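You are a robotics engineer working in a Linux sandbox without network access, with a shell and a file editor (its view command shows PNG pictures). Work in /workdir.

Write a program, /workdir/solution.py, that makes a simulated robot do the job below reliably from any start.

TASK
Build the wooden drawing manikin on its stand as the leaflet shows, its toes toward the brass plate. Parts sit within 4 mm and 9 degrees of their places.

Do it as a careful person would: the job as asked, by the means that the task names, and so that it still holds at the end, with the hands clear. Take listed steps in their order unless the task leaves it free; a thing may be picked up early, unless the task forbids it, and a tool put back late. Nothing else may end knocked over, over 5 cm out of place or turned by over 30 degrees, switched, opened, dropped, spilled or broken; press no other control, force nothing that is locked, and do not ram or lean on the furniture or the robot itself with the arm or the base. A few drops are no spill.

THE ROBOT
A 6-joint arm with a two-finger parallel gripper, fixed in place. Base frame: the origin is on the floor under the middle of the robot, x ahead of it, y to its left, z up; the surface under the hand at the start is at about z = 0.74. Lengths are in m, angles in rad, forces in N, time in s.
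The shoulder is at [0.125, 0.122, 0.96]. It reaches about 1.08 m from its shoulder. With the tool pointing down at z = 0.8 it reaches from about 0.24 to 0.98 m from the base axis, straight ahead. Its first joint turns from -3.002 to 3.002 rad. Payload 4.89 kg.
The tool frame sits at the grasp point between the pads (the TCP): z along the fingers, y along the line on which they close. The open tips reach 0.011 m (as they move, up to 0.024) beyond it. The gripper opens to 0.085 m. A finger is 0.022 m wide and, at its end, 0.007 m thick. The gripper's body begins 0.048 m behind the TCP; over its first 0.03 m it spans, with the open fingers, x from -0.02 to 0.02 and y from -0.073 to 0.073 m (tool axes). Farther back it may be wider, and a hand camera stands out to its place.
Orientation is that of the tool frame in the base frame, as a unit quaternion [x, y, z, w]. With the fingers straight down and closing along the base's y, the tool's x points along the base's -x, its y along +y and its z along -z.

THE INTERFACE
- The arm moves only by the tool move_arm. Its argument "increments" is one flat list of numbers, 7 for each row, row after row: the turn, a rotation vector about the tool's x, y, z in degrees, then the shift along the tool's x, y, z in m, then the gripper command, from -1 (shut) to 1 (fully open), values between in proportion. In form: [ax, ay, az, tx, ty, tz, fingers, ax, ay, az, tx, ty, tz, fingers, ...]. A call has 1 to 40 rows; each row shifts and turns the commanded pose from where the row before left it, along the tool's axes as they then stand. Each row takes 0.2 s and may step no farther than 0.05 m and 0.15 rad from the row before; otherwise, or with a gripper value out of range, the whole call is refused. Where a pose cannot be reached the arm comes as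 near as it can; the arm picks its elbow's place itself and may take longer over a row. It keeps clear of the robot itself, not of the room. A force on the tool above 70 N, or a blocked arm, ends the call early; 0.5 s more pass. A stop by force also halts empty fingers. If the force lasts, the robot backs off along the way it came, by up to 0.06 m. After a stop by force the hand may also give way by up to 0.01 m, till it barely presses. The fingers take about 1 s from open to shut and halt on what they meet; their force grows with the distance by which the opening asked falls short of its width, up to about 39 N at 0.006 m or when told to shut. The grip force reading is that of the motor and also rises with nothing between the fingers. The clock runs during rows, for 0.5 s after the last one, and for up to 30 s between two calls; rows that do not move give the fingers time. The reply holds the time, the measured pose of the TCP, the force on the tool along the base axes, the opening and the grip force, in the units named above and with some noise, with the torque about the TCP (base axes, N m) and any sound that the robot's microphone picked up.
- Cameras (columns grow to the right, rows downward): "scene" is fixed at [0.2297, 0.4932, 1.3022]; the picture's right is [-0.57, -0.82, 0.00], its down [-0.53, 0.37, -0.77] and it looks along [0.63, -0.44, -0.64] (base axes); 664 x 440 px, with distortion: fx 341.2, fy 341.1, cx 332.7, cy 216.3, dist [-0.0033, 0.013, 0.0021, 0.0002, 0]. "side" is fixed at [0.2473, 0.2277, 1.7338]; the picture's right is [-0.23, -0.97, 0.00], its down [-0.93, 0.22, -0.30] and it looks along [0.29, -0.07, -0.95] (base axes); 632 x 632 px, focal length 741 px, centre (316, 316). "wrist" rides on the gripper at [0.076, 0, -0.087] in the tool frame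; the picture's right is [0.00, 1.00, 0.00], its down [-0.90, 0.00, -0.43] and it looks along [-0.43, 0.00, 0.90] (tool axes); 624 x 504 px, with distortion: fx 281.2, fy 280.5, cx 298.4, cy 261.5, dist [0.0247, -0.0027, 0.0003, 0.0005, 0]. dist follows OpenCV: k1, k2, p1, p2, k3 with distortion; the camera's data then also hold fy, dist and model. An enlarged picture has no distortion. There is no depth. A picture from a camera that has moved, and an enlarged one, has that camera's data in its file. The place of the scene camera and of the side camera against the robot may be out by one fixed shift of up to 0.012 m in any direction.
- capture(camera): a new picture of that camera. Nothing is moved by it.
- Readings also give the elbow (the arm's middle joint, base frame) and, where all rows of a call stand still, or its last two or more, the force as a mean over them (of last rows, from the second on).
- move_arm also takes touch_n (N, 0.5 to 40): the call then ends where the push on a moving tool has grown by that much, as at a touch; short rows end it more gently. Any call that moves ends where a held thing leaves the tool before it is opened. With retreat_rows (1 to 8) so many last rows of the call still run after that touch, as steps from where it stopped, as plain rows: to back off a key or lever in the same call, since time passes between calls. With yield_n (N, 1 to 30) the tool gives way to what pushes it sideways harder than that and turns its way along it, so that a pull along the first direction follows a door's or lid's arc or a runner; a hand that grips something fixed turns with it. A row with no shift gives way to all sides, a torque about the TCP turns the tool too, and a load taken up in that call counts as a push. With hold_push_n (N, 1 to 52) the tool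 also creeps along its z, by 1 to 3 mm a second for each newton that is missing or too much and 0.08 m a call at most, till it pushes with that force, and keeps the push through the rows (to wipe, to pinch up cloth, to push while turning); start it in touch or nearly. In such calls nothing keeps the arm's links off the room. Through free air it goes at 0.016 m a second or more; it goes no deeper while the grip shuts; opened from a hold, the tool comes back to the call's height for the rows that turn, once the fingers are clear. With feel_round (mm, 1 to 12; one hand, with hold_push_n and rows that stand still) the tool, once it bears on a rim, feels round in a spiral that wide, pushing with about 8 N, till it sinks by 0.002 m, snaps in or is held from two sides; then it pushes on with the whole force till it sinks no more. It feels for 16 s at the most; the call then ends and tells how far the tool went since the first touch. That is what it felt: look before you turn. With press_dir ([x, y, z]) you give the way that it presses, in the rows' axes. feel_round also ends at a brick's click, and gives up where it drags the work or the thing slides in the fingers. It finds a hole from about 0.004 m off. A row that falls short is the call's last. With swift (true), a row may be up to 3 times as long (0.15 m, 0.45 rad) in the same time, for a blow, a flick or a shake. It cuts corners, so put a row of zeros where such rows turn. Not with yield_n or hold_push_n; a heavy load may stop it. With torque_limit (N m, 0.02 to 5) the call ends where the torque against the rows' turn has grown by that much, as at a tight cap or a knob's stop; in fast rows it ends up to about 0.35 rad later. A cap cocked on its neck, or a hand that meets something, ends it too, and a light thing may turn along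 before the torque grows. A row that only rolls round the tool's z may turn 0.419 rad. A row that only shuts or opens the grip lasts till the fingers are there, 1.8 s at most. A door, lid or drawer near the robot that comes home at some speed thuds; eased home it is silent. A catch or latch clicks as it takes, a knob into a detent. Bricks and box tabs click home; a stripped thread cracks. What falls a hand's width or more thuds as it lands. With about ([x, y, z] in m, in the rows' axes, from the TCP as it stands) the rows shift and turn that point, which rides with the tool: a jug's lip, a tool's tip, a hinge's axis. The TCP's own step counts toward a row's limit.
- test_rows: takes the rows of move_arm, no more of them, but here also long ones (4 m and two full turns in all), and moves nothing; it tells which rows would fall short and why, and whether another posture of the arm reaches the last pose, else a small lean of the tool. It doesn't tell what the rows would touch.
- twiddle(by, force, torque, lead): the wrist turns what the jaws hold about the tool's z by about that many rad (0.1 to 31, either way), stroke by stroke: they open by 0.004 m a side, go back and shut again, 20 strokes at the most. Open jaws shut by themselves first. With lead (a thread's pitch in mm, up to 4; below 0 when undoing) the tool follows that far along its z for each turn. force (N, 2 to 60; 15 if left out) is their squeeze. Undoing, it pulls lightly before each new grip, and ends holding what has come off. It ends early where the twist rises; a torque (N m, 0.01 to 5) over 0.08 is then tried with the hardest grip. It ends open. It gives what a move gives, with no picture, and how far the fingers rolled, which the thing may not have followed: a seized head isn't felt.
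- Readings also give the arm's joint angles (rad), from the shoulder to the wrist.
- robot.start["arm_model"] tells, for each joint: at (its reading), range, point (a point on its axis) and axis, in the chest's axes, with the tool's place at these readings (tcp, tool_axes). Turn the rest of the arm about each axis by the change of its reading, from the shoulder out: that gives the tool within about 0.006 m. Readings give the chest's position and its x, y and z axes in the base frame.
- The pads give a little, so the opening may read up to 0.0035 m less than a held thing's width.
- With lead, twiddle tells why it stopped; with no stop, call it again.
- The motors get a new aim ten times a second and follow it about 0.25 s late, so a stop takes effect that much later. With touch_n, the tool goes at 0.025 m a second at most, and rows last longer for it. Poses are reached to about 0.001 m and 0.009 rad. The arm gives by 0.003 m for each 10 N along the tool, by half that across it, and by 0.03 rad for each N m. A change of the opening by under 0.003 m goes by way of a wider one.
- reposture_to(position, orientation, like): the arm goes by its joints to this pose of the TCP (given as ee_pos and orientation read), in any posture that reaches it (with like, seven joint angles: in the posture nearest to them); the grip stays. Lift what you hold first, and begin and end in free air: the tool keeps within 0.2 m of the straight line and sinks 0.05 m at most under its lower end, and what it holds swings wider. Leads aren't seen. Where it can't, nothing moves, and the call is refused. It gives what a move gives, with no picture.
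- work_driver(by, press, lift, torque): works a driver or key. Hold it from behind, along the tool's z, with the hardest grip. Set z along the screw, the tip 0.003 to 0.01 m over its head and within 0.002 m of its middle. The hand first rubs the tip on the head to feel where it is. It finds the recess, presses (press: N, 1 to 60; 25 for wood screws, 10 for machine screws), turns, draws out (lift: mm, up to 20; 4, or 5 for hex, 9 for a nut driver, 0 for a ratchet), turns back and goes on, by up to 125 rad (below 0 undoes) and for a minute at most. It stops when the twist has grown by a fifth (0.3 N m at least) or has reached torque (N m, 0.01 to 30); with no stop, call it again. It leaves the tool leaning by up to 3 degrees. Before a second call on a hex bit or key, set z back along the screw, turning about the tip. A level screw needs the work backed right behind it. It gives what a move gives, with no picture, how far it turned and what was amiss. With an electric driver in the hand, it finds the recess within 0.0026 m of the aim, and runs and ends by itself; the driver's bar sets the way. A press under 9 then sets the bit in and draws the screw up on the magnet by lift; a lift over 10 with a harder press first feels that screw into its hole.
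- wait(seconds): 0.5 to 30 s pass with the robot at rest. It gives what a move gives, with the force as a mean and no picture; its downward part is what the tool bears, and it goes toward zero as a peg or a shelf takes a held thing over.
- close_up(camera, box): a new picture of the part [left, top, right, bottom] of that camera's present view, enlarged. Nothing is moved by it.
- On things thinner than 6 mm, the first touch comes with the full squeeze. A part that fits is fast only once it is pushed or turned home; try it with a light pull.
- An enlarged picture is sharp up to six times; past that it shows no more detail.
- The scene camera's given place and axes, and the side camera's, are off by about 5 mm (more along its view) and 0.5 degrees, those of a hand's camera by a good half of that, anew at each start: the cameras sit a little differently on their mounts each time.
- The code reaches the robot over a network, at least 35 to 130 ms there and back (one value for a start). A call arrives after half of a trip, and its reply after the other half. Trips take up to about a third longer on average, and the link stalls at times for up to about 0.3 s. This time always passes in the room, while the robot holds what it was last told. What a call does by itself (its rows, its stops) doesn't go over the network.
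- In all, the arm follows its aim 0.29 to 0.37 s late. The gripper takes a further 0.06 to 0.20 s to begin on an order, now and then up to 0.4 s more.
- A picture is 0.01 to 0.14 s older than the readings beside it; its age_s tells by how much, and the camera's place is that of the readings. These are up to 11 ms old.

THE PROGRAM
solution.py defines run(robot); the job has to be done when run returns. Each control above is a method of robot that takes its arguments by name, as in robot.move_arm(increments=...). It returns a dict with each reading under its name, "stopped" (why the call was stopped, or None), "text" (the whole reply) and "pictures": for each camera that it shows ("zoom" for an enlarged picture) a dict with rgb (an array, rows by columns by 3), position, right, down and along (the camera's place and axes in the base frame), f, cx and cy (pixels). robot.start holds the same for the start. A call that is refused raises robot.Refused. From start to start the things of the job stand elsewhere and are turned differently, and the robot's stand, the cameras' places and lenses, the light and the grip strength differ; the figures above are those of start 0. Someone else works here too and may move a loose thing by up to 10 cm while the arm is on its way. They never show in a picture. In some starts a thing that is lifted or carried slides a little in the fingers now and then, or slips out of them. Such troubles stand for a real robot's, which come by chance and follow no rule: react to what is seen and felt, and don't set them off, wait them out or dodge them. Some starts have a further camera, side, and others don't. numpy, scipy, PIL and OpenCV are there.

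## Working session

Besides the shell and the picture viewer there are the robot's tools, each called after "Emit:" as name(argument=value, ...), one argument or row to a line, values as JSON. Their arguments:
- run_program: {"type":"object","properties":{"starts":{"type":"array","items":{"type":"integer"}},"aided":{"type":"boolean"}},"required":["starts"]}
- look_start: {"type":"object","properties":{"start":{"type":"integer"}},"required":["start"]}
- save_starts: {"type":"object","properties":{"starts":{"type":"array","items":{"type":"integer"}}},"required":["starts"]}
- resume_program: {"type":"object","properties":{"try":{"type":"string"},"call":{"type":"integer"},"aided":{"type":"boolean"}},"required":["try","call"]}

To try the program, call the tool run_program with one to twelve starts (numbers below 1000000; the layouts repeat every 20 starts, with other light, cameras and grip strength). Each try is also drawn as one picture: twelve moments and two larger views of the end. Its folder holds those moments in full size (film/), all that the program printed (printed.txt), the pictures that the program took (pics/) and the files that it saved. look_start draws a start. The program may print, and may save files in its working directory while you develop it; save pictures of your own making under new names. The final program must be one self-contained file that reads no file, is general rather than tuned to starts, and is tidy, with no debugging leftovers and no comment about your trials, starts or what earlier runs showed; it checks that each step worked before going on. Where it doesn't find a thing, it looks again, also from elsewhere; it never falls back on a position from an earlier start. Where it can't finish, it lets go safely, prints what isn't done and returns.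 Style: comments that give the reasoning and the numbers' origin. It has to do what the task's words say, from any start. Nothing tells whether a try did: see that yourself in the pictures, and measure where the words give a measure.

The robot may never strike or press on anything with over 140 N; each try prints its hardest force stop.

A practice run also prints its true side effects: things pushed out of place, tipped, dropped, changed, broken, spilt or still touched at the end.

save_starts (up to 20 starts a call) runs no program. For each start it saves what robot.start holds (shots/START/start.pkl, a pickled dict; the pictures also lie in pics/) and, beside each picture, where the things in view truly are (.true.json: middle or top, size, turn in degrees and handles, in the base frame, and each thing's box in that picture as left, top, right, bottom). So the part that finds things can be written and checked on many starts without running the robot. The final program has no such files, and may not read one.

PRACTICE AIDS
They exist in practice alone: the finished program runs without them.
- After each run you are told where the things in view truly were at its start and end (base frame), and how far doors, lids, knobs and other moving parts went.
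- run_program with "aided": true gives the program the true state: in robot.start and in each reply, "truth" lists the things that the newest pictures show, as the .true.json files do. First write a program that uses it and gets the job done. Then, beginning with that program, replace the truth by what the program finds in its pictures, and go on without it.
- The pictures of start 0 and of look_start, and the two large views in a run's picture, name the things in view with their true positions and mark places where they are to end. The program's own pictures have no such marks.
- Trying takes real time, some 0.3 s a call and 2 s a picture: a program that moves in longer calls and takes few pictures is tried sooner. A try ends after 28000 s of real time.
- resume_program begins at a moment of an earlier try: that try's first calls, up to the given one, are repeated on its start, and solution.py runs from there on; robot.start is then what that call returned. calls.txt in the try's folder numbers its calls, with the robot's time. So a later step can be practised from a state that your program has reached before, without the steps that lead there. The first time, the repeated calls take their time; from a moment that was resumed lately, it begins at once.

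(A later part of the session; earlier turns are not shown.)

```bash
cd /workdir; sed 's/free.*\] |//' /tmp/e1.txt /tmp/e2.txt | cut -c1-200 | tail -80; cat /tmp/bash_jobs.1000/6a60a65a850a/rc 2>/dev/null; wc -l src/*.py
```

```text
0  foot@87 w47>90 w47>0 ok 25s | shin@235 w20>86 w20>0 ok 17s | thigh@125 w25>86 w25>0 ok 19s | waist ball@128 w26>0 ok 12s | head@138 w29>0 ok 18s | upper arm@85 w71>89 w71>0 ok 12s | forearm@200 w15
1  foot@144 w47>0 ok 13s | shin@89 w20>86 w20>0 ok 20s | thigh@141 w25>0 ok 8s | pelvis@162 w58>99 w58>0 ok 8s | chest@140 w13>0 ok 9s | upper arm@148 w15>89 w71>0 ok 11s | forearm@55 w15>94 w15>94 w1
2  foot@143 w20>90 w47>0 ok 21s | shin@186 w20>86 w20>0 ok 23s | thigh@144 w25>86 w25>0 ok 20s | waist ball@57 w26>90 w26>0 ok 40s | head@39 w29>0 ok 13s | upper arm@64 w71>0 ok 6s | forearm@112 w15>9
3  foot@117 w47>90 w47>0 ok 20s | shin@121 w20>0 ok 8s | thigh@211 w25>86 w25>0 ok 15s | pelvis@54 w58>180 w58>99 w58>0 ok 34s | chest@156 w67>83 w13>0 ok 30s | upper arm@208 w71>0 ok 4s | forearm@225
10  foot@205 w47>90 w47>0 ok 28s | shin@309 w20>86 w20>0 ok 18s | thigh@219 w25>0 ok 14s | waist ball@286 w26>0 ok 13s | head@269 w29>0 ok 15s | upper arm@142 w71>0 ok 6s | forearm@211 w65>94 w15>0 ok
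11  foot@52 w47>0 ok 9s | shin@41 w20>0 ok 11s | thigh@80 w25>0 ok 12s | pelvis@183 w58>0 ok 4s | chest@107 w13>0 ok 12s | upper arm@149 w71>0 ok 4s | forearm@151 w65>94 w15>0 ok 33s
12  foot@155 w47>0 ok 8s | shin@183 w20>86 w20>0 ok 20s | thigh@100 w25>0 ok 13s | waist ball@121 w18>90 w26>0 ok 28s | head@201 w29>96 w29>0 ok 34s | upper arm@216 w71>0 ok 4s | forearm@124 w65>94 w1
13  foot@295 w47>0 ok 13s | shin@93 w20>0 ok 11s | thigh@83 w25>86 w25>0 ok 19s | pelvis@216 w58>99 w58>0 ok 10s | chest@154 w67>83 w13>0 ok 34s | upper arm@154 w71>0 ok 4s | forearm@137 w15>94 w15>94
14  foot@49 w47>0 ok 9s | shin@223 w20>86 w20>0 ok 17s | thigh@57 w25>0 ok 14s | waist ball@47 w18>90 w26>0 ok 21s | head@175 w29>0 ok 11s | upper arm@304 w71>0 ok 4s | forearm@272 w15>94 w15>0 ok 37s
   110 src/a_base.py
    73 src/b_kin.py
   121 src/c_arm.py
   214 src/d_shapes.py
   310 src/e_fit.py
   335 src/f_plan.py
   229 src/g_find.py
   396 src/h_look.py
   303 src/i_hand.py
   383 src/j_job.py
    12 src/z_run.py
  2486 total
```

```bash
cd /workdir; cat src/j_job.py src/z_run.py
```

```text
# ---------------------------------------------------------------- the job

# With how many newtons a part is pushed home: first, and if that isn't enough. The chamfers turn a push into a
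# sideways force, and at shoulder height 1 N of that tips the stand; an elbow sinks under even less.
PUSHES = {"foot": (3.5, 7), "shin": (3.5, 7), "thigh": (3.5, 7), "pelvis": (2.5, 5), "waist ball": (2.5, 5),
          "chest": (2.5, 5), "head": (2.5, 5), "upper arm": (2.5, 3, 3), "forearm": (0.7,)}
# Where the socket is tried, round by round: (along the camera's view, across it). A chamfer catches 1.6 mm of error;
# the arm's own error is new with each move, and the camera is least sure along its view.
PROBES = [[(0, 0)], [(0, 0), (1.6, 0), (-1.6, 0)], [(0, 1.5), (0, -1.5), (3, 0), (-3, 0)]]
# An arm that is let go tips about the rim of its shoulder till the peg holds it.
SAG = shift(10.5, 0, 0) @ about("y", 3.7) @ shift(-10.5, 0, 0)
REGRIP = 70   # the cost of setting a part down to take it anew: more than that of a second-best grip in the open


class Seat:
    """A part's place, on the seats below. plunge is how far above that place its socket meets the peg, pin or rod.

    The chest has some play on the rod and each arm on its shoulder, so the place of an arm's part is given in
    the frame of the part that carries it; any other in that of the stand.
    """

    def __init__(self, kind, x, z, plunge, below=(), yaw=0):
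        self.kind, self.plunge, self.below = kind, plunge, below
        self.pose = upright((x, 0, z), yaw)
        self.carrier = below[0] if kind in ("upper arm", "forearm") else None
        self.sag = SAG if kind == "upper arm" else np.eye(4)
        self.part = None


def seats():
    """In the leaflet's order. Each height is the one below plus that part's own; the rod ends at 233, a pin at 50."""
    feet = [Seat("foot", x, 20, 30) for x in (-16, 16)]
    shins = [Seat("shin", x, 40, 10, [foot]) for x, foot in zip((-16, 16), feet)]
    thighs = [Seat("thigh", x, 98, 10, [shin]) for x, shin in zip((-16, 16), shins)]
    pelvis = Seat("pelvis", 0, 158, 75, thighs)
    ball = Seat("waist ball", 0, 186, 47, [pelvis])
    chest = Seat("chest", 0, 204, 29, [ball])
    head = Seat("head", 0, 261.15, 10, [chest])
    arms = [Seat("upper arm", x, 34.07, 10, [chest], yaw) for x, yaw in ((-42, 180), (42, 0))]
    forearms = [Seat("forearm", 52, 14.57, 10, [arm]) for arm in arms]
    return feet + shins + thighs + [pelvis, ball, chest, head] + arms + forearms


class Job(Handler):
    def __init__(self, robot):
        super().__init__(robot)
        self.seats = seats()
        self.lost_near = None   # where a part was missed that has not been looked for yet
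        self.shaken = False     # whether something may have shifted the stand or knocked a part off it

    def lose(self, thing):
        """Have a part looked for afresh, round where it was."""
        self.lost_near = thing.middle
        self.forget(thing)

    def place_of(self, seat):
        return (seat.carrier.part if seat.carrier else self.room.stand).pose @ seat.pose

    def ends_of(self, seat):
        return [self.place_of(seat) @ about("z", yaw) for yaw in ALIKE[seat.kind]]

    def nearest_end(self, seat, thing):
        return min(self.ends_of(seat), key=lambda end: apart(end, thing.pose)[1])

    def height_on(self, seat, thing, over=4):
        """How far above its place a part is that has the seat's peg, pin or rod in its socket, or at most over mm
        under it; else None."""
        x, y, z = (inverse(self.place_of(seat)) @ thing.pose)[:3, 3]
        return z if np.hypot(x, y) < 8 and z < seat.plunge + over and lean_of(thing.pose) < 20 else None

    # ------------------------------------------------------------ looking at what is built

    def follow_play(self, seats, views):
        """Fit the parts on these seats, each with all that it carries, within the play of its socket."""
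        for seat in seats:
            parts = [seat.part]
            for other in self.seats:
                if other.part and other.carrier and other.carrier.part in parts:
                    parts.append(other.part)
            play = 0.7 if seat.carrier else 0.4
            fit = self.fit([seat.part], views, (play, play, 0.1, 0.1, 0.1, 3), 4, seat.part.pose)
            for part in parts if fit.match > 0.5 and fit.points > 25 else []:
                part.pose = fit.change @ part.pose

    def measure_carrier(self, seat):
        """From straight above the seat of an arm's part: where the play of chest and upper arm has put it."""
        carriers = [carrier for carrier in (seat.carrier.carrier, seat.carrier) if carrier]
        now = yaw_of(self.arm.aim @ about("x", 180))
        choices = [(distance, now + turn, 0) for distance in (220, 260, 320)
                   for turn in (0, 45, -45, 90, -90, 135, -135, 180)]
        if self.view_from(self.place_of(seat)[:3, 3], choices, (0, -0.42, 1)):
            for carrier in carriers:
                corners = carrier.part.corners
                self.follow_play([carrier], [self.zoom(np.vstack([corners + 6, corners - 6]))])

    def side_views(self, things):
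        """For each of these parts on the stand, its pictures from the manikin's left and right."""
        points, views = np.vstack([thing.corners for thing in things]), [[] for _ in things]
        for turn in (-50, 50):
            choices = [(distance, yaw_of(self.room.stand.pose) - 90 + side + turn + more, tilt)
                       for more in (0, 20, -20) for side in (0, 180)
                       for distance in range(280, 500, 40) for tilt in (35, 20)]
            if self.view_from((points.min(0) + points.max(0)) / 2, choices, (0, -0.2, 1)):
                for thing, its_views in zip(things, views):
                    its_views.append(self.zoom((thing.middle + CUBE * (thing.shape.radius + 5) * 0.8)))
        return views

    def find_on(self, seat, thing, views, starts):
        """The pose near its seat in which the views show a part best, fitted from each of starts; or None."""
        play, best = 1.5 if seat.carrier else 0.5, (0.5, None)
        for index, start in enumerate(starts):
            freedom = (2, 2, 3, 5, 5, 6) if index else (play, play, 3, 1, 1, 3)
            thing.pose = start
            fit = self.fit([thing], views, freedom, 3, start)
            # The first start is the likeliest, so another must fit clearly better.
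            if fit.points >= 25 and fit.match - 0.08 * bool(index) > best[0]:
                best = fit.match - 0.08 * bool(index), fit.change @ start
        thing.pose = starts[0] if best[1] is None else best[1]
        return best[1]

    def is_home(self, seat, thing):
        """Within three quarters of the task's 4 mm and 9 degrees, which leaves the rest for the camera's error.
        An upper arm must be right down, as it would else give way under the forearm."""
        off = inverse(self.nearest_end(seat, thing) @ seat.sag) @ thing.pose
        turn = 0 if ALIKE[seat.kind] is ROUND else abs(yaw_of(off))
        return np.linalg.norm(off[:3, 3]) < 3 and max(lean_of(off), turn) < 6.5 \
            and (seat.kind != "upper arm" or off[2, 3] < 1.7)

    def examine(self, seat, thing, views):
        """Tell from side views whether a part is home. One that has stuck sits higher, and may lean; a forearm
        has nothing that keeps it from being turned."""
        end = self.nearest_end(seat, thing) @ seat.sag
        heights = sorted({0, 5, 10, *range(int(seat.plunge), 10, -5)})
        starts = [end] + [end @ shift(0, 0, height) for height in heights] \
            + [end @ shift(0, 0, 6) @ about(axis, lean) for axis in "xy" for lean in (-10, 10)] \
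            + [end @ about("z", yaw) for yaw in (-60, -30, 30, 60, 90) if seat.kind == "forearm"]
        if self.find_on(seat, thing, views, starts) is None:
            self.shaken = True
            raise Lost(thing, "did not stay on")
        if not self.is_home(seat, thing):
            raise Trouble(f"the {thing.kind} is not home")

    def check_seat(self, seat, thing):
        """See that the part just let go is home: from where the hand is, and in doubt from two sides."""
        if self.find_on(seat, thing, [self.zoom(thing.corners)], [thing.pose @ seat.sag]) is None \
                or not self.is_home(seat, thing):
            self.examine(seat, thing, self.side_views([thing])[0])
        thing.pose = self.nearest_end(seat, thing) @ seat.sag   # the socket is more exact than the camera
        seat.part = thing
        self.room.built.append(thing)

    def inspect(self):
        """Measure the stand anew and look at the parts that carry nothing: if these are home, so is all below them."""
        self.measure_stand()
        filled = [seat for seat in self.seats if seat.part]
        tops = [seat for seat in filled if not any(seat in other.below for other in filled)]
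        for seat in tops:
            if seat.carrier:
                self.measure_carrier(seat)
        for seat, views in zip(tops, self.side_views([seat.part for seat in tops]) if tops else []):
            thing, pose = seat.part, seat.part.pose
            try:
                self.examine(seat, thing, views)
            except Trouble:
                seat.part = None
                self.room.built.remove(thing)
                raise
            thing.pose = pose
        self.shaken = False

    # ------------------------------------------------------------ fitting a part

    def press(self, seat, end):
        """Lower the part along its seat's axis, giving way to what the chamfers tell. Gives the height that is left."""
        arm, pushes = self.arm, list(PUSHES[seat.kind])

        def height(tool):
            return (inverse(end) @ tool @ self.load.grip)[2, 3]

        for _ in range(10):
            arm.feel(shift(*-end[:3, 2] * (height(arm.aim) + 3)) @ arm.aim, pushes[0], 2)
            if height(arm.pose) < 1.5:
                break
            arm.rest()
            sideways = arm.force * (1, 1, 0)
            if np.linalg.norm(sideways) > 0.7 + 0.15 * abs(arm.force[2]):
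                # The arm gives 0.15 mm for each newton; a little more gets it off the chamfer.
                arm.send([shift(*unit(sideways) * min(0.35 + 0.15 * np.linalg.norm(sideways), 1)) @ arm.aim])
            elif len(pushes) > 1:
                pushes.pop(0)
            else:
                break
        return height(arm.pose)

    def insert(self, seat, end, probes):
        """Try the socket at each of the probes. Tells whether it went on so far that the part can be let go."""
        arm = self.arm
        entry = end @ shift(0, 0, seat.plunge + 2.5) @ inverse(self.load.grip)
        along, across = unit(entry[:3, 0] * (1, 1, 0)), unit(entry[:3, 1] * (1, 1, 0))
        for a, b in probes:
            arm.feel(shift(*along * a + across * b) @ entry, PUSHES[seat.kind][-1])
            self.press(seat, end)
            slid = self.load_has_slid()
            # With 6.5 mm of the peg in its socket it stays on, and mostly drops home by itself.
            if (inverse(end) @ self.load.thing.pose)[2, 3] < seat.plunge - 6.5:
                return True
            arm.go(shift(*end[:3, 2] * (entry[2, 3] - arm.aim[2, 3] + 5 * slid)) @ arm.aim, 4)
            if slid:
                break
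        return False

    def place(self, seat):
        """Take the part in the fingers to its seat, and let go of it there."""
        end = None

        def hover():
            """The pose for the last look. A leg passes the rod by under 2 mm, so it keeps 8 mm more off if it can."""
            nonlocal end
            end = self.best_end(self.ends_of(seat))
            if end is None:
                raise NoWay(f"the {seat.kind} can't be put on as it lies in the fingers")
            out = (end[:3, 3] - self.room.stand.pose[:3, 3]) * (1, 1, 0) / 2 * (seat.carrier is None)
            above = end @ shift(0, 0, seat.plunge + 15) @ inverse(self.load.grip)
            return max(shift(*out) @ above, above, key=lambda pose: self.room.clearance(pose, self.load.gap, self.load))

        for probes in PROBES:
            if probes is not PROBES[0] and seat.carrier:
                self.measure_carrier(seat)
            self.reach(hover)
            if self.insert(seat, end, probes):
                return self.let_go(end)
            self.shaken = probes is not PROBES[0]
        raise Trouble(f"the {seat.kind} does not go on")

    def reseat(self, seat):
        """Set a part straight that has stuck on its way down, and push it home. Pulling might lift what is below."""
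        arm, load = self.arm, self.load
        end, height = self.nearest_end(seat, load.thing), self.height_on(seat, load.thing) or 0
        arm.follow(line(arm.aim, end @ shift(0, 0, height) @ inverse(load.grip), 1, 2))
        if self.press(seat, end) > seat.plunge - 6.5:
            raise Trouble(f"the {seat.kind} is stuck")
        self.let_go(end)

    def unload(self, seat):
        """Get the hand empty after a mishap."""
        arm, load, thing = self.arm, self.load, self.load.thing
        arm.rest()
        thing.pose = arm.pose @ load.grip
        height = self.height_on(seat, thing, 40)
        if arm.gap > load.gap - 6:
            if height is not None and height < seat.plunge + 10:
                arm.feel(shift(0, 0, seat.plunge + 15 - height) @ arm.aim, 10)
            self.put_aside()
            return self.lose(thing)
        self.shaken = True
        if height is not None:   # it may have fallen home
            self.let_go(self.nearest_end(seat, thing))
            return self.check_seat(seat, thing)
        self.load = None
        raise Lost(thing, "slipped out of the fingers")

    # ------------------------------------------------------------ the whole of it

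    def access(self, seat, thing=None):
        """The cost of the best grip at a seat, with thing out of the way; infinite if there is none."""
        return self.last_grips(seat.kind, self.place_of(seat), thing)[0][0]

    def choose(self, seat, parts):
        """Which of the parts to take, by which grip, and where to set it down first (None for nowhere); or None."""
        stuck = [thing for thing in parts if self.height_on(seat, thing) is not None]
        # One that has fallen over is first stood up on the table: the slanting grip for that holds poorly.
        standing = [thing for thing in parts if lean_of(thing.pose) < 5]
        plans = [(plan[0], thing, plan[1], None) for thing in stuck or standing
                 if (plan := self.best_grip(thing, self.ends_of(seat)))]
        cheapest = min([np.inf] + [plan[0] for plan in plans])
        for thing in parts if cheapest > REGRIP and not (stuck and plans) else []:
            onward = REGRIP + self.access(seat, thing)
            if onward < cheapest and (plan := self.halfway(thing, self.place_of(seat))):
                plans.append((plan[0] + onward, thing, *plan[1:]))
        if not plans and self.access(seat, parts[0]) < np.inf:   # make room round it
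            near = [thing for thing in self.loose if 0 < np.linalg.norm(thing.middle - parts[0].middle) < 80]
            plans = [(plan[0], thing, *plan[1:]) for thing in near if (plan := self.halfway(thing, thing.pose))]
        return min(plans, key=lambda plan: plan[0])[1:] if plans else None

    def make_way(self, seat, thing):
        """No grip is left to try: change what stands in the way, and give all grips a new chance."""
        shove = not self.best_grip(thing, [thing.pose]) and self.best_shove(thing)
        self.misses = []
        if shove:
            self.shove(thing, *shove)
        elif seat in self.seats[:4] and self.access(seat, thing) == np.inf:
            return self.ease_legs()
        raise Lost(thing, "offered no grip")

    def step(self, seat):
        """Get one part onto the seat, or at least to where it can be taken there."""
        if self.lost_near is not None or seat.kind not in [thing.kind for thing in self.loose]:
            self.search(seat.kind, self.lost_near)
            self.lost_near = None
        if seat.carrier:
            self.measure_carrier(seat)
        parts = [thing for thing in self.loose if thing.kind == seat.kind]
        if self.misses:
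            self.allow_brushing(parts[0])
        choice = self.choose(seat, parts)
        if not choice:
            return self.make_way(seat, parts[0])
        thing, grip, stop = choice
        stuck = self.height_on(seat, thing) is not None
        self.take(thing, grip)
        if stop is not None:
            self.lift()
            self.set_down([stop])
            return self.lose(thing)
        if stuck:
            self.reseat(seat)
        else:
            self.lift()
            self.place(seat)
        self.check_seat(seat, thing)
        self.misses = []

    def order_legs(self):
        """Of two parts side by side, that one goes first whose seat would be harder to get at beside the other."""
        for index in (0, 2, 4):
            pair, costs = self.seats[index:index + 2], []
            for seat, other in (pair, pair[::-1]):
                self.room.things.append(Thing(other.kind, self.place_of(other)))
                costs.append(self.access(seat))
                self.room.things.pop()
            self.seats[index:index + 2] = pair if costs[0] >= costs[1] else pair[::-1]

    def ease_legs(self):
        """Close to the robot, the arm can't fold far enough to get at a leg on the near side of the rod.
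        Then turn the stand as little as will do, and by 8 degrees more for a margin."""
        for angle in (8, -8, 18, -18, 32, -32):
            self.move_built(self.spin_of_stand(angle))
            suits = all(self.access(seat) < np.inf for seat in self.seats[:4] if not seat.part)
            self.move_built(self.spin_of_stand(-angle))
            if suits:
                self.shaken = True
                self.turn_stand(angle + 8 * np.sign(angle))
                return self.order_legs()
        raise Trouble("the arm can't get at the legs' places")

    def build(self):
        self.find_scene()
        self.measure_stand(calibrate=True)
        self.search("foot")
        self.note_layout()
        self.order_legs()
        tries = collections.Counter()
        while True:
            seat = next((seat for seat in self.seats if not seat.part), None)
            tries[seat] += 1
            if tries[seat] > 24:
                raise Hopeless("trying again has not helped")
            try:
                if self.load:
                    self.unload(seat)
                    continue
                self.back_out()
                if self.shaken or not seat:
                    self.inspect()
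                    if not seat:
                        return
                else:
                    self.step(seat)
            except Trouble as trouble:
                print(f"Trying again: {trouble}.")
                self.misses.append((self.arm.pose, 1))
                if isinstance(trouble, Lost):
                    self.lose(trouble.thing)

    def give_up(self):
        """Put down what is held, and take the hand clear."""
        if self.load:
            with contextlib.suppress(Trouble):
                self.put_aside()
        if self.room.stand and not self.load:
            self.look_down_on(self.room.stand.middle)


def run(robot):
    job = Job(robot)
    try:
        job.build()
        print("The manikin is built.")
    except (Trouble, Hopeless, robot.Refused) as reason:
        undone = ", ".join(seat.kind for seat in job.seats if not seat.part)
        print(f"Stopped: {reason}.", f"Not on the stand: {undone}." if undone else "The last check is not done.")
        with contextlib.suppress(Trouble, Hopeless, robot.Refused):
            job.give_up()
```

```bash
cd /workdir; cat src/a_base.py src/b_kin.py src/c_arm.py
```

```text
"""Build the wooden drawing manikin on its stand.

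Lengths are in mm and angles in degrees unless a name says otherwise; a pose is a 4 x 4 matrix.
"""
import collections
import contextlib
import functools
import itertools

import cv2
import numpy as np
from scipy.spatial import ConvexHull, KDTree
from scipy.spatial.transform import Rotation


class Trouble(Exception):
    """A step did not work out; the text says which."""


class NoWay(Trouble):
    """The hand can't get to where it should."""


class Lost(Trouble):
    """A part is not where it was thought to be."""

    def __init__(self, thing, text):
        super().__init__(f"the {thing.kind} {text}")
        self.thing = thing


class Hopeless(Exception):
    """Looking and trying again has not helped."""


# ---------------------------------------------------------------- poses

def frame(turn=np.eye(3), place=(0, 0, 0)):
    pose = np.eye(4)
    pose[:3, :3] = turn
    pose[:3, 3] = place
    return pose


def shift(x, y, z):
    return frame(place=(x, y, z))


def twist(v):
    """The pose with shift v[:3] and rotation vector v[3:] (rad)."""
    return frame(cv2.Rodrigues(np.asarray(v[3:6], float))[0], v[:3])


def about(axis, degrees):
    v = np.zeros(6)
    v[3 + "xyz".index(axis)] = np.radians(degrees)
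    return twist(v)


def upright(place, yaw):
    return shift(*place) @ about("z", yaw)


def inverse(pose):
    return np.linalg.inv(pose)


def moved(pose, points):
    return np.asarray(points, float) @ pose[:3, :3].T + pose[:3, 3]


def rotvec(pose):
    return Rotation.from_matrix(pose[:3, :3]).as_rotvec()


def yaw_of(pose):
    return np.degrees(np.arctan2(pose[1, 0] - pose[0, 1], pose[0, 0] + pose[1, 1]))


def lean_of(pose):
    return np.degrees(np.arccos(np.clip(pose[2, 2], -1, 1)))


def wrapped(degrees, period=360):
    return (degrees + period / 2) % period - period / 2


def apart(a, b):
    """Distance and angle between two poses."""
    step = inverse(a) @ b
    return np.linalg.norm(step[:3, 3]), np.degrees(np.linalg.norm(rotvec(step)))


def unit(v):
    return np.asarray(v, float) / np.linalg.norm(v)


def pointing(azimuth, tilt):
    """The tool pointing down, its camera side toward the azimuth, its body leaning that way by tilt."""
    return about("z", azimuth) @ about("y", tilt) @ about("x", 180)


def line(a, b, step, turn=7.0):
    """Poses from a (left out) straight to b, no more than step and turn apart."""
    length, angle = apart(a, b)
    count = int(max(1, np.ceil(length / step - 1e-6), np.ceil(angle / turn - 1e-6)))
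    spin = rotvec(inverse(a) @ b)
    return [shift(*(b[:3, 3] - a[:3, 3]) * t) @ a @ twist(np.r_[0, 0, 0, spin * t])
            for t in np.arange(1, count + 1) / count]

# ---------------------------------------------------------------- the arm's kinematics

class Kinematics:
    """Closed-form kinematics of the arm in the elbow-up, wrist-down posture in which it starts."""

    def __init__(self, start):
        model = start["arm_model"]
        point, axis = np.array(model["point"]) * 1000, np.array(model["axis"])
        across, outward, tool = axis[1], -axis[5], axis[6]
        tcp = np.array(model["tcp"]) * 1000
        self.chest = frame(Rotation.from_matrix(np.array(start["chest axes"]).T).as_matrix(),
                           np.array(start["chest position"]) * 1000) @ shift(*point[0][:2], point[1][2])
        self.upper = np.linalg.norm(np.cross(point[3] - point[1], across))
        self.fore = np.linalg.norm(np.cross(point[4] - point[3], across))
        self.offset = (point[5] - point[0]) @ across
        self.wrist = (point[6] - point[5]) @ outward
        self.hand = (tcp - point[5]) @ tool
        # 0.06 rad inside each joint's range leaves room for the small corrections near a goal.
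        self.limits = np.delete(np.array(model["range"]), 2, 0) + [0.06, -0.06]

    def joints(self, pose):
        """The six joint angles (rad) for a pose of the TCP, or None if it is out of reach."""
        pose = inverse(self.chest) @ pose
        x, z = pose[:3, 0], pose[:3, 2]
        centre = pose[:3, 3] - self.hand * z
        radius = np.hypot(centre[0], centre[1])
        if radius < self.offset + 50:
            return None
        q1 = np.arctan2(centre[1], centre[0]) - np.arcsin(self.offset / radius)
        ahead, across = np.array([np.cos(q1), np.sin(q1), 0]), np.array([-np.sin(q1), np.cos(q1), 0])
        if abs(across @ z) > 0.9:
            return None
        outward = unit(np.cross(z, across))
        wrist = centre - self.wrist * outward
        r, h = wrist @ ahead, wrist[2]
        bend = (r * r + h * h - self.upper ** 2 - self.fore ** 2) / (2 * self.upper * self.fore)
        if not -1 < bend < np.cos(0.3):   # straighter than 0.3 rad, the arm is nearly singular
            return None
        q3 = np.arccos(bend)
        q2 = np.arctan2(r, h) - np.arctan2(self.fore * np.sin(q3), self.upper + self.fore * bend)
        if q3 > 2.77 - 0.075 * q2:        # 0.02 rad before test_rows has the wrist meet the arm's own base
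            return None
        q4 = q2 + q3 - np.arctan2(-outward[2], outward @ ahead)
        q = np.array([q1, q2, q3, q4, np.arccos(across @ z), np.arctan2(np.cross(x, outward) @ z, -outward @ x)])
        return q if np.all((q > self.limits[:, 0]) & (q < self.limits[:, 1])) else None

    def chain(self, q):
        """The TCP's pose, and the arm's links as (end, end, radius)."""
        turned = self.chest @ about("z", np.degrees(q[0]))
        upper = turned @ about("y", np.degrees(q[1]))
        fore = upper @ shift(0, 0, self.upper) @ about("y", np.degrees(q[2]))
        wrist = fore @ shift(0, self.offset, self.fore) @ about("y", -np.degrees(q[3]))
        hand = wrist @ shift(self.wrist, 0, 0) @ about("x", 90 - np.degrees(q[4])) @ pointing(180 - np.degrees(q[5]), 0)
        # The joint housings of a UR5e: 58 mm in radius up to the elbow, 42 mm in the wrist, where they also stand
        # out crosswise. The forearm takes up as much room as its thicker end, up to 68 mm beyond the wrist's axis.
        links = [(upper, (0, self.offset, 0), (0, self.offset, self.upper), 58),
                 (fore, (0, -10, 0), (0, self.offset + 20, 0), 58),
                 (fore, (0, 7, 0), (0, 7, self.fore + 10), 58),
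                 (fore, (0, 0, self.fore), (0, self.offset, self.fore), 50),
                 (wrist, (-15, 0, 0), (self.wrist, 0, 0), 50),
                 (hand, (0, 0, -25), (0, 0, 70), 42)]
        return hand @ shift(0, 0, self.hand), [(*moved(pose, [a, b]), radius) for pose, a, b, radius in links]

    def swing(self, a, b, step):
        """Poses from a (left out) to b along a straight line in the joints, which never winds a joint past its end."""
        qa, qb = self.joints(a), self.joints(b)
        if qa is None or qb is None:
            return None
        samples = [self.chain(qa + (qb - qa) * t)[0] for t in np.linspace(0, 1, 7)]
        spans = np.array([apart(p, q) for p, q in zip(samples, samples[1:])]).max(0) * 6
        count = int(max(1, np.ceil(spans[0] / step), np.ceil(spans[1] / 8)))
        return [self.chain(qa + (qb - qa) * t)[0] for t in np.arange(1, count) / count] + [b]

# ---------------------------------------------------------------- the arm and its camera

OPEN = 85.0


class View:
    """One undistorted picture of the wrist camera, with the tool's pose and opening as it was taken."""

    def __init__(self, picture, tool, gap):
        self.rgb, self.tool, self.gap = picture["rgb"], tool, gap
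        self.f = picture["f"]
        self.centre = np.array([picture["cx"], picture["cy"]]) - 0.5   # pixel centres lie on whole numbers
        self.size = np.array(self.rgb.shape[1::-1])

    def without(self, cast):
        """Take a colour cast out."""
        self.rgb = np.clip(self.rgb / cast, 0, 255).round().astype(np.uint8)
        return self

    def pixels(self, points):
        """Where points, given in the camera's frame, lie in the picture."""
        return self.f * points[..., :2] / np.maximum(points[..., 2:], 1.0) + self.centre

    def rays(self, pixels):
        return np.c_[(pixels - self.centre) / self.f, np.ones(len(pixels))]


class Arm:
    """Turns lists of poses into the robot's rows, and keeps track of the pose that is commanded."""

    # The arm stays within 1 mm and 0.009 rad of its aim, about evenly spread.
    SCATTER = np.diag([0.5 ** 2] * 3 + [0.004 ** 2] * 3)

    def __init__(self, robot):
        self.robot = robot
        self.kin = Kinematics(robot.start)
        self.note(robot.start)
        self.aim, self.aim_doubt, self.opening = self.pose, self.SCATTER, OPEN
        self.trail = []   # the poses that the tool has gone through
        self.lens, self.cast = robot.start["pictures"]["wrist"], np.ones(3)
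        axes = np.c_[self.lens["right"], self.lens["down"], self.lens["along"]]
        self.mount = inverse(self.pose) @ frame(Rotation.from_matrix(axes).as_matrix(),
                                                np.array(self.lens["position"]) * 1000)

    def note(self, reply):
        self.pose = frame(Rotation.from_quat(reply["orientation"]).as_matrix(), np.array(reply["ee_pos"]) * 1000)
        self.joints = np.delete(reply["joint angles"], 2)   # the third of the seven readings is always 0
        self.gap = reply["finger_gap"] * 1000
        self.force = np.array(reply.get("mean force", reply["force"]))

    def rows(self, poses):
        rows = []
        for before, pose in zip([self.aim] + poses, poses):
            step = inverse(before) @ pose
            rows += [*np.degrees(rotvec(step)), *step[:3, 3] / 1000, self.opening / OPEN * 2 - 1]
        return [float(value) for value in rows]

    def objections(self, poses):
        """Ask the robot, which alone knows its own body and masts: would it fall short of any pose; and of the last?"""
        sampled = poses[::-((len(poses) + 39) // 40)][::-1]
        text = self.robot.test_rows(increments=self.rows(sampled))["text"]
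        return "fall short" in text, f" {len(sampled)} (" in text

    def send(self, poses, **options):
        """One call of move_arm. Tells whether it ended at a touch; any other early end is trouble."""
        reply = self.robot.move_arm(increments=self.rows(poses), **options)
        self.note(reply)
        stopped = reply["stopped"] or next((key for key in reply if "out of reach" in key), None)
        self.trail += poses[:np.argmin([apart(pose, self.pose)[0] for pose in poses])] if stopped else poses
        if not stopped:
            back = inverse(poses[-1]) @ self.aim
            carry = np.kron(np.eye(2), back[:3, :3])
            carry[:3, 3:] = np.cross(back[:3, 3], back[:3, :3].T).T
            self.aim, self.aim_doubt = poses[-1], carry @ self.aim_doubt @ carry.T + 0.03 * self.SCATTER
        elif "as much as was asked" in stopped:
            # After a touch the aim lies on the rows' line, as far along as the tool got.
            way = unit(poses[-1][:3, 3] - self.aim[:3, 3] + 1e-9)
            self.aim = shift(*way * (way @ (self.pose[:3, 3] - self.aim[:3, 3]))) @ self.aim
        else:
            self.aim, self.aim_doubt = self.pose, 4 * self.SCATTER
            raise Trouble(f"the arm did not arrive ({stopped})")
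        return bool(stopped)

    def learn_aim(self):
        """Rows are steps from an aim that no reading gives, so a Kalman filter learns it from poses in free air."""
        miss = inverse(self.aim) @ self.pose
        gain = self.aim_doubt @ np.linalg.inv(self.aim_doubt + self.SCATTER)
        self.aim = self.aim @ twist(gain @ np.r_[miss[:3, 3], rotvec(miss)])
        self.aim_doubt = (np.eye(6) - gain) @ self.aim_doubt

    def follow(self, poses, **options):
        """Two still rows at the end make up for the arm's lag of 0.37 s. Tells whether it ended at a touch."""
        poses = poses + [poses[-1]] * 2
        return any(self.send(poses[first:first + 40], **options) for first in range(0, len(poses), 40))

    def travel(self, poses):
        """Go through free air."""
        self.follow(poses)
        self.learn_aim()

    def go(self, goal, step=20):
        self.travel(line(self.aim, goal, step))

    def feel(self, goal, force, step=4):
        """Go straight to goal, unless the push on the tool grows by force (N) first. Tells whether it touched."""
        return self.follow(line(self.aim, goal, step), touch_n=force)

    def rest(self):
        """Stand still for the mean force, which is three times as steady as one reading."""
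        self.note(self.robot.wait(seconds=0.5))

    def fingers(self, opening):
        """A row that only works the fingers lasts till they are there."""
        self.opening = min(opening, OPEN)
        self.send([self.aim])

    def picture(self, box=None):
        height, width = self.lens["rgb"].shape[:2]
        reply = self.robot.close_up(camera="wrist", box=[int(v) for v in box or (0, 0, width, height)])
        return View(reply["pictures"]["zoom"], self.pose, self.gap).without(self.cast)
```

```bash
cd /workdir; cat src/i_hand.py
```

```text
# ---------------------------------------------------------------- handling parts

SLACK = 9.0        # the fingers open this much wider than a part to go round it or to let it go
SHUT = 1 - SLACK   # the width of a grip for which they stay all but shut
SHOVE = 60         # the stroke that pushes a part out of a gap: about a limb's length
BARRED = 3         # after so many failures at one pose, only others are tried


class Handler(Lookout):
    """Chooses grips, and picks parts up, carries them and sets them down."""

    def __init__(self, robot):
        super().__init__(robot)
        self.misses = []     # (a pose of the tool at which something has failed, as how many failures that counts)
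        self.bounds = None   # the sides of the part of the table on which parts may be set down

    def note_layout(self):
        """All that lies in among the kit as it was laid out, and between it and the leaflet, is surely table."""
        foot = moved(self.room.leaflet.pose, [(-200, 0, 0), (200, 0, 0)])
        self.bounds = ConvexHull(np.vstack([foot] + [thing.middle for thing in self.room.things])[:, :2]).equations

    def resting_places(self, thing, count):
        """Frames on the table, turned every way, that leave 30 mm round a part. They lie at count spots: near the
        stand, and rather not toward the table's front edge, over which a part that topples might roll."""
        room, free = self.room, []
        others = np.vstack([moved(other.pose, other.shape.cloud) for other in room.things if other is not thing])
        spots = level_grid(room.stand.middle, 700, 10).reshape(-1, 3)[:, :2]
        spots = spots[(spots @ self.bounds[:, :2].T + self.bounds[:, 2]).max(1) < -20]
        spots = spots[KDTree(others[:, :2]).query(spots)[0] > thing.shape.radius + 30]
        offsets = spots - room.stand.middle[:2]
        costs = np.linalg.norm(offsets, axis=1) + np.maximum(0, -offsets @ room.leaflet.pose[:2, 1])
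        for spot in spots[np.argsort(costs)]:
            if len(free) < count and all(np.linalg.norm(spot - other) > 60 for other in free):
                free.append(spot)
        return [upright((*spot, room.table), yaw) for spot in free for yaw in range(0, 360, 30)]

    # ------------------------------------------------------------ choosing

    def room_cost(self, tool, width, thing, leeway=0):
        """The cost of having the hand at tool, shut on thing and open round it; infinite where it can't be."""
        if lean_of(tool @ about("x", 180)) > 56:
            return np.inf
        there, above = self.room.kin.joints(tool), self.room.kin.joints(along_pads(tool, 70))
        if there is None or above is None:
            return np.inf
        cost = 0
        for rise, gap in ((0, width + SLACK), (0, width), (30, width + SLACK), (70, width + SLACK)):
            clearance = self.room.clearance(along_pads(tool, rise), gap, but=thing, going_up=True)
            cost = max(cost, crowding(clearance + leeway))
            if cost == np.inf:
                return cost
        failures = sum(count for miss, count in self.misses
                       if np.hypot(*(tool - miss)[:2, 3]) < 20 and apart(tool, miss)[1] < 25)
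        cost += 60 * failures if failures < BARRED else np.inf
        # Near the ends of their ranges, the elbow and the last joint would leave no room for corrections.
        return cost + 200 * max(0, there[2] - 2.55, above[2] - 2.55) + 20 * max(0, abs(above[5]) - 2.6)

    def best_grip(self, thing, ends):
        """The best (cost, grip, end) for taking thing to one of the poses in ends, or None."""
        joints, known, best = self.room.kin.joints, {}, None

        def cost_at(tool, width):
            key = (np.round(tool, 2) + 0.0).tobytes()
            if key not in known:
                known[key] = self.room_cost(tool, width, thing)
            return known[key]

        for grip in sorted(grips(thing, ends[0]), key=lambda grip: grip.cost) if ends else []:
            if best and grip.cost >= best[0]:
                break
            start = thing.pose @ grip.tool
            cost = grip.cost + cost_at(start, grip.width)
            if cost == np.inf or (best and cost >= best[0]):
                continue
            for end in ends:
                total = cost + cost_at(end @ grip.tool, grip.width)
                if total < np.inf:
                    total += np.abs(joints(end @ grip.tool) - joints(start)).max()
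                    if best is None or total < best[0]:
                        best = total, grip, end
        return best

    def best_end(self, ends):
        """The one of ends to which the part, as it lies in the fingers, is best taken; or None.
        The grip is known by now, so 1 mm less of room will do."""
        load, joints = self.load, self.room.kin.joints
        costs = [self.room_cost(end @ inverse(load.grip), load.gap, load.thing, 1) for end in ends]
        costs = [cost + 3 * np.abs(joints(end @ inverse(load.grip)) - self.arm.joints).max()
                 if cost < np.inf else cost for cost, end in zip(costs, ends)]
        return ends[np.argmin(costs)] if min(costs, default=np.inf) < np.inf else None

    def last_grips(self, kind, goal, thing=None):
        """The grips on an upright part that suit the pose goal, as (cost, grip), the best first."""
        found = [(grip.cost + self.room_cost(goal @ grip.tool, grip.width, thing), grip)
                 for grip in grips(Thing(kind, np.eye(4)), goal)]
        return sorted(found, key=lambda pair: pair[0])

    def halfway(self, thing, goal):
        """For a part that can't be taken straight to goal: a (cost, grip, end) that sets it down in the open, as
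        near to upright as can be, and so turned that a good grip can take it on from there."""
        kind = thing.kind
        # Near the stand if it can be, but there the manikin may be in the arm's way.
        for count, rest in itertools.product((4, 14), sorted(rests(kind), key=lean_of)):
            onward = [(grip.cost, grip) for better in rests(kind) if lean_of(better) < lean_of(rest) - 30
                      for end in landings(kind, better) for grip in grips(Thing(kind, rest), end)]
            onward = sorted(onward or self.last_grips(kind, goal, thing), key=lambda pair: pair[0])[:4]
            suitable = [place for place in self.resting_places(thing, count) if any(
                self.room_cost(place @ rest @ grip.tool, grip.width, thing) < 10
                for cost, grip in onward if cost < onward[0][0] + 15)]
            plans = [self.best_grip(thing, [place @ end for place in suitable]) for end in landings(kind, rest)]
            if any(plans):
                return min(filter(None, plans), key=lambda plan: plan[0])
        return None

    def allow_brushing(self, thing):
        """The leaflet is light and gives way to a finger. So if a part lies against it, keep 5 mm less off it."""
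        leaflet = self.room.leaflet
        way = min(moved(leaflet.pose, leaflet.shape.cloud) - thing.middle, key=np.linalg.norm)
        if np.linalg.norm(way) < 30:
            leaflet.pose = shift(*unit((leaflet.middle - thing.middle) * (1, 1, 0)) * 5) @ leaflet.pose

    # ------------------------------------------------------------ picking and carrying

    def is_hidden(self, thing):
        """Whether the rod or the manikin stands between the camera and more than a tenth of a part."""
        eye = (self.arm.pose @ self.arm.mount)[:3, 3]
        hits = first_hit(posed([thing] + self.room.built), eye, moved(thing.pose, thing.shape.cloud[::5]) - eye)
        return np.mean(hits >= len(thing.shape.pieces)) > 0.1

    def load_has_slid(self):
        """Whether the part has slid in the fingers since the last look. If so, put its new grip on record."""
        arm, load, thing = self.arm, self.load, self.load.thing
        if arm.gap < load.gap - 6:
            raise Trouble(f"the {thing.kind} is no longer held")
        corners = moved(arm.pose @ load.grip, thing.shape.corners[::3])
        view = self.zoom((corners[:, None] + CUBE * 5).reshape(-1, 3))
        grip, score = load.likeness.new_grip(view) if load.likeness else (load.grip, 1)
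        if grip is not None:
            load.grip, load.likeness = grip, Likeness(view, arm.mount, thing, grip)
        thing.pose = arm.pose @ load.grip
        # In plain view, a part scores over 0.35 where it really is, even if it has gone from light into shade.
        if score < 0.3 and not self.is_hidden(thing):
            load.likeness = None
            raise Trouble(f"the {thing.kind} has slid too far in the fingers")
        return grip is not None

    def reach(self, goal_now, opening=None):
        """Go to the pose that goal_now() gives. It is asked anew if the stand is shifted or the load slides."""
        arm, room = self.arm, self.room
        for _ in range(8):
            goal = goal_now()
            if self.load and np.all(np.less(apart(arm.aim, goal), (30, 25))):
                across, inward = [], line(arm.aim, goal, 6)
            elif way := self.way_to(goal, opening):
                across, inward = way
            else:
                self.misses.append((goal, BARRED))
                if np.allclose(goal_now(), goal):
                    break
                continue
            # The hand stops for a look before it comes near the stand, before it goes in, and at the goal.
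            far = len(list(itertools.takewhile(lambda pose: room.keeps_off(pose, arm.gap), across)))
            for leg in (across[:far], across[far:], inward):
                if leg is inward and opening:
                    arm.fingers(opening)
                if leg:
                    arm.travel(leg)
                    slid = self.load and self.load_has_slid()
                    if not room.keeps_off(goal, arm.gap) and self.stand_has_moved() or slid:
                        break
            else:
                return
        raise NoWay("there is no clear way")

    def over(self, thing, grip):
        """The pose above a grip from which the camera sees the part between the open fingers."""
        tool = thing.pose @ grip.tool
        top = max(thing.corners[:, 2].max() + 15, self.room.table + CARRY_HEIGHT)
        return along_pads(tool, top - hand_bottom(tool, grip.width))

    def come_over(self, thing, grip):
        """Go above a grip, and see from there exactly where the part is. Gives the grip's pose."""
        self.reach(lambda: self.over(thing, grip), grip.width + SLACK)
        fit = self.refit(thing, [self.zoom(thing.corners)], 3)
        if fit.match < 0.55:
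            raise Lost(thing, "is not where it was")
        thing.pose = fit.change @ thing.pose
        if self.room_cost(thing.pose @ grip.tool, grip.width, thing, 1) == np.inf:
            raise Trouble(f"the {thing.kind} needs another grip")
        self.arm.go(self.over(thing, grip))
        return thing.pose @ grip.tool

    def take(self, thing, grip):
        """Take hold of a part where it lies."""
        arm, tool = self.arm, self.come_over(thing, grip)
        above = arm.aim
        blocked = arm.feel(tool, 6)
        if not blocked:
            arm.fingers(0)
        if blocked or abs(arm.gap - grip.width) > 3:
            arm.fingers(grip.width + SLACK)
            arm.go(above, 10)
            raise Lost(thing, "was not caught between the fingers")
        # The pads centre the part between them and turn it square; along them it stays where it stood.
        x, _, z = (inverse(arm.pose) @ tool)[:3, 3]
        self.load = Load(thing, shift(x, 0, z) @ inverse(grip.tool), arm.gap)
        self.load_has_slid()

    def lift(self, height=16):
        """Slowly; and unless told otherwise, so far that a limb is off its 10 mm peg on the rack."""
        self.arm.go(shift(0, 0, height) @ self.arm.aim, 4)

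    def best_shove(self, thing):
        """For a part that lies where the open fingers can't get round it: a (grip, way) that puts them down shut
        behind it and pushes it out into the open; or None."""
        room, cloud = self.room, moved(thing.pose, thing.shape.cloud)
        low, high = cloud[:, 2].min(), cloud[:, 2].max()
        around = np.vstack([moved(other.pose, other.shape.cloud) for other in room.things if other is not thing])
        around = KDTree(around[(around[:, 2] > low + 4) & (around[:, 2] < high), :2])

        def merit(course):
            """The room round the part on its way, up to where it would be pushed into something. It should also
            get out from under the manikin, but not toward the table's front edge."""
            gaps = [around.query((cloud[::4] + course[:3, 0] * gone)[:, :2])[0].min() for gone in range(0, SHOVE, 4)]
            gaps = list(itertools.takewhile(lambda gap: gap > min(gaps[0], 4) - 2, gaps))
            out = (thing.middle + course[:3, 0] * 4 * len(gaps) - room.stand.middle)[:2]
            return np.minimum(gaps, 25).sum() + np.linalg.norm(out) - 2 * max(0, -out @ room.leaflet.pose[:2, 1] - 40)

        for course in sorted((about("z", heading) for heading in range(0, 360, 10)), key=merit, reverse=True)[:24]:
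            way, ahead = course[:3, 0] * SHOVE, cloud @ course[:3, 0]
            rear = cloud[ahead < ahead.min() + 2].mean(0)
            heights = np.arange(low + 2.5, cloud[ahead < ahead.min() + 12, 2].max() - 3, 5)
            for height, push, aside, back in itertools.product(heights, pushes(), (0, 5, -5), (11, 17)):
                tool = shift(*rear[:2], height) @ course @ shift(-back, aside, 0) @ push
                if all(self.room_cost(shift(*way * share) @ tool, SHUT, thing if share else None) < 100
                       for share in np.linspace(0, 1, 4)):
                    return Grip(inverse(thing.pose) @ tool, SHUT, 0), way
        return None

    def shove(self, thing, grip, way):
        """No part needs 2 N to slide, so at 4 N it has met something."""
        arm, tool = self.arm, self.come_over(thing, grip)
        above = arm.aim
        if not arm.feel(tool, 4):
            arm.feel(shift(*way) @ tool, 4, 3)
            arm.go(shift(*-unit(way) * 4) @ arm.aim)
        arm.go(shift(0, 0, above[2, 3] - arm.aim[2, 3]) @ arm.aim, 10)

    def turn_stand(self, angle):
        """Take the stand by the flat sides of its 4 mm rod, lift it a little and turn it on the spot."""
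        arm, stand = self.arm, self.room.stand
        grip = min((shift(0, 0, 212) @ pointing(side, 0) for side in (90, 270)), key=lambda grip: sum(
            self.room_cost(self.spin_of_stand(turn) @ stand.pose @ grip, 4, stand) for turn in (0, angle)))
        self.reach(lambda: shift(0, 0, 60) @ stand.pose @ grip, 4 + 2 * SLACK)
        if not arm.feel(stand.pose @ grip, 4):
            arm.fingers(0)
            self.lift(3)
            arm.follow(line(arm.aim, self.spin_of_stand(angle) @ arm.aim, 2, 2))
            self.lift(-3)
            self.move_built(self.spin_of_stand(angle))
            arm.fingers(4 + 2 * SLACK)
        self.lift(60)

    # ------------------------------------------------------------ setting down

    def let_go(self, end):
        arm, load = self.arm, self.load
        arm.fingers(load.gap + SLACK)
        self.load, load.thing.pose = None, end
        # Up, till the fingertips are past the part and the camera sees all of it.
        arm.go(along_pads(arm.aim, max(35, load.thing.corners[:, 2].max() + 6 - hand_bottom(arm.aim, arm.gap))), 9)

    def set_down(self, ends):
        """Put the part on the table, in the best of the poses in ends."""
        arm, load, end = self.arm, self.load, None

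        def hover():
            nonlocal end
            end = self.best_end(ends)
            if end is None:
                raise NoWay(f"the {load.thing.kind} can't be set down as it lies in the fingers")
            return shift(0, 0, 25) @ end @ inverse(load.grip)

        self.reach(hover)
        tool = end @ inverse(load.grip)
        arm.feel(shift(0, 0, -6) @ tool, 2, 2)
        self.let_go(shift(*(arm.pose[:3, 3] - tool[:3, 3]) * (1, 1, 0)) @ end)

    def put_aside(self):
        """Put the part on the table in the most upright way that its grip allows; else just as it hangs.
        If there is no way even to that, put it on what is right below it."""
        arm, thing = self.arm, self.load.thing
        lowest = min(thing.corners[:, 2].min(), hand_bottom(arm.pose, arm.gap) - TIP_CLEARANCE)
        ways = [end for rest in sorted(rests(thing.kind), key=lean_of) for end in landings(thing.kind, rest)]
        places = self.resting_places(thing, 6)
        for way in ways + [shift(*-thing.middle[:2], -lowest) @ thing.pose]:
            ends = [place @ way for place in places]
            if self.best_end(ends) is not None:
                with contextlib.suppress(NoWay):
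                    return self.set_down(ends)
        arm.feel(shift(0, 0, self.room.table - hand_bottom(arm.aim, arm.gap, self.load)) @ arm.aim, 2)
        self.let_go(arm.pose @ self.load.grip)
```

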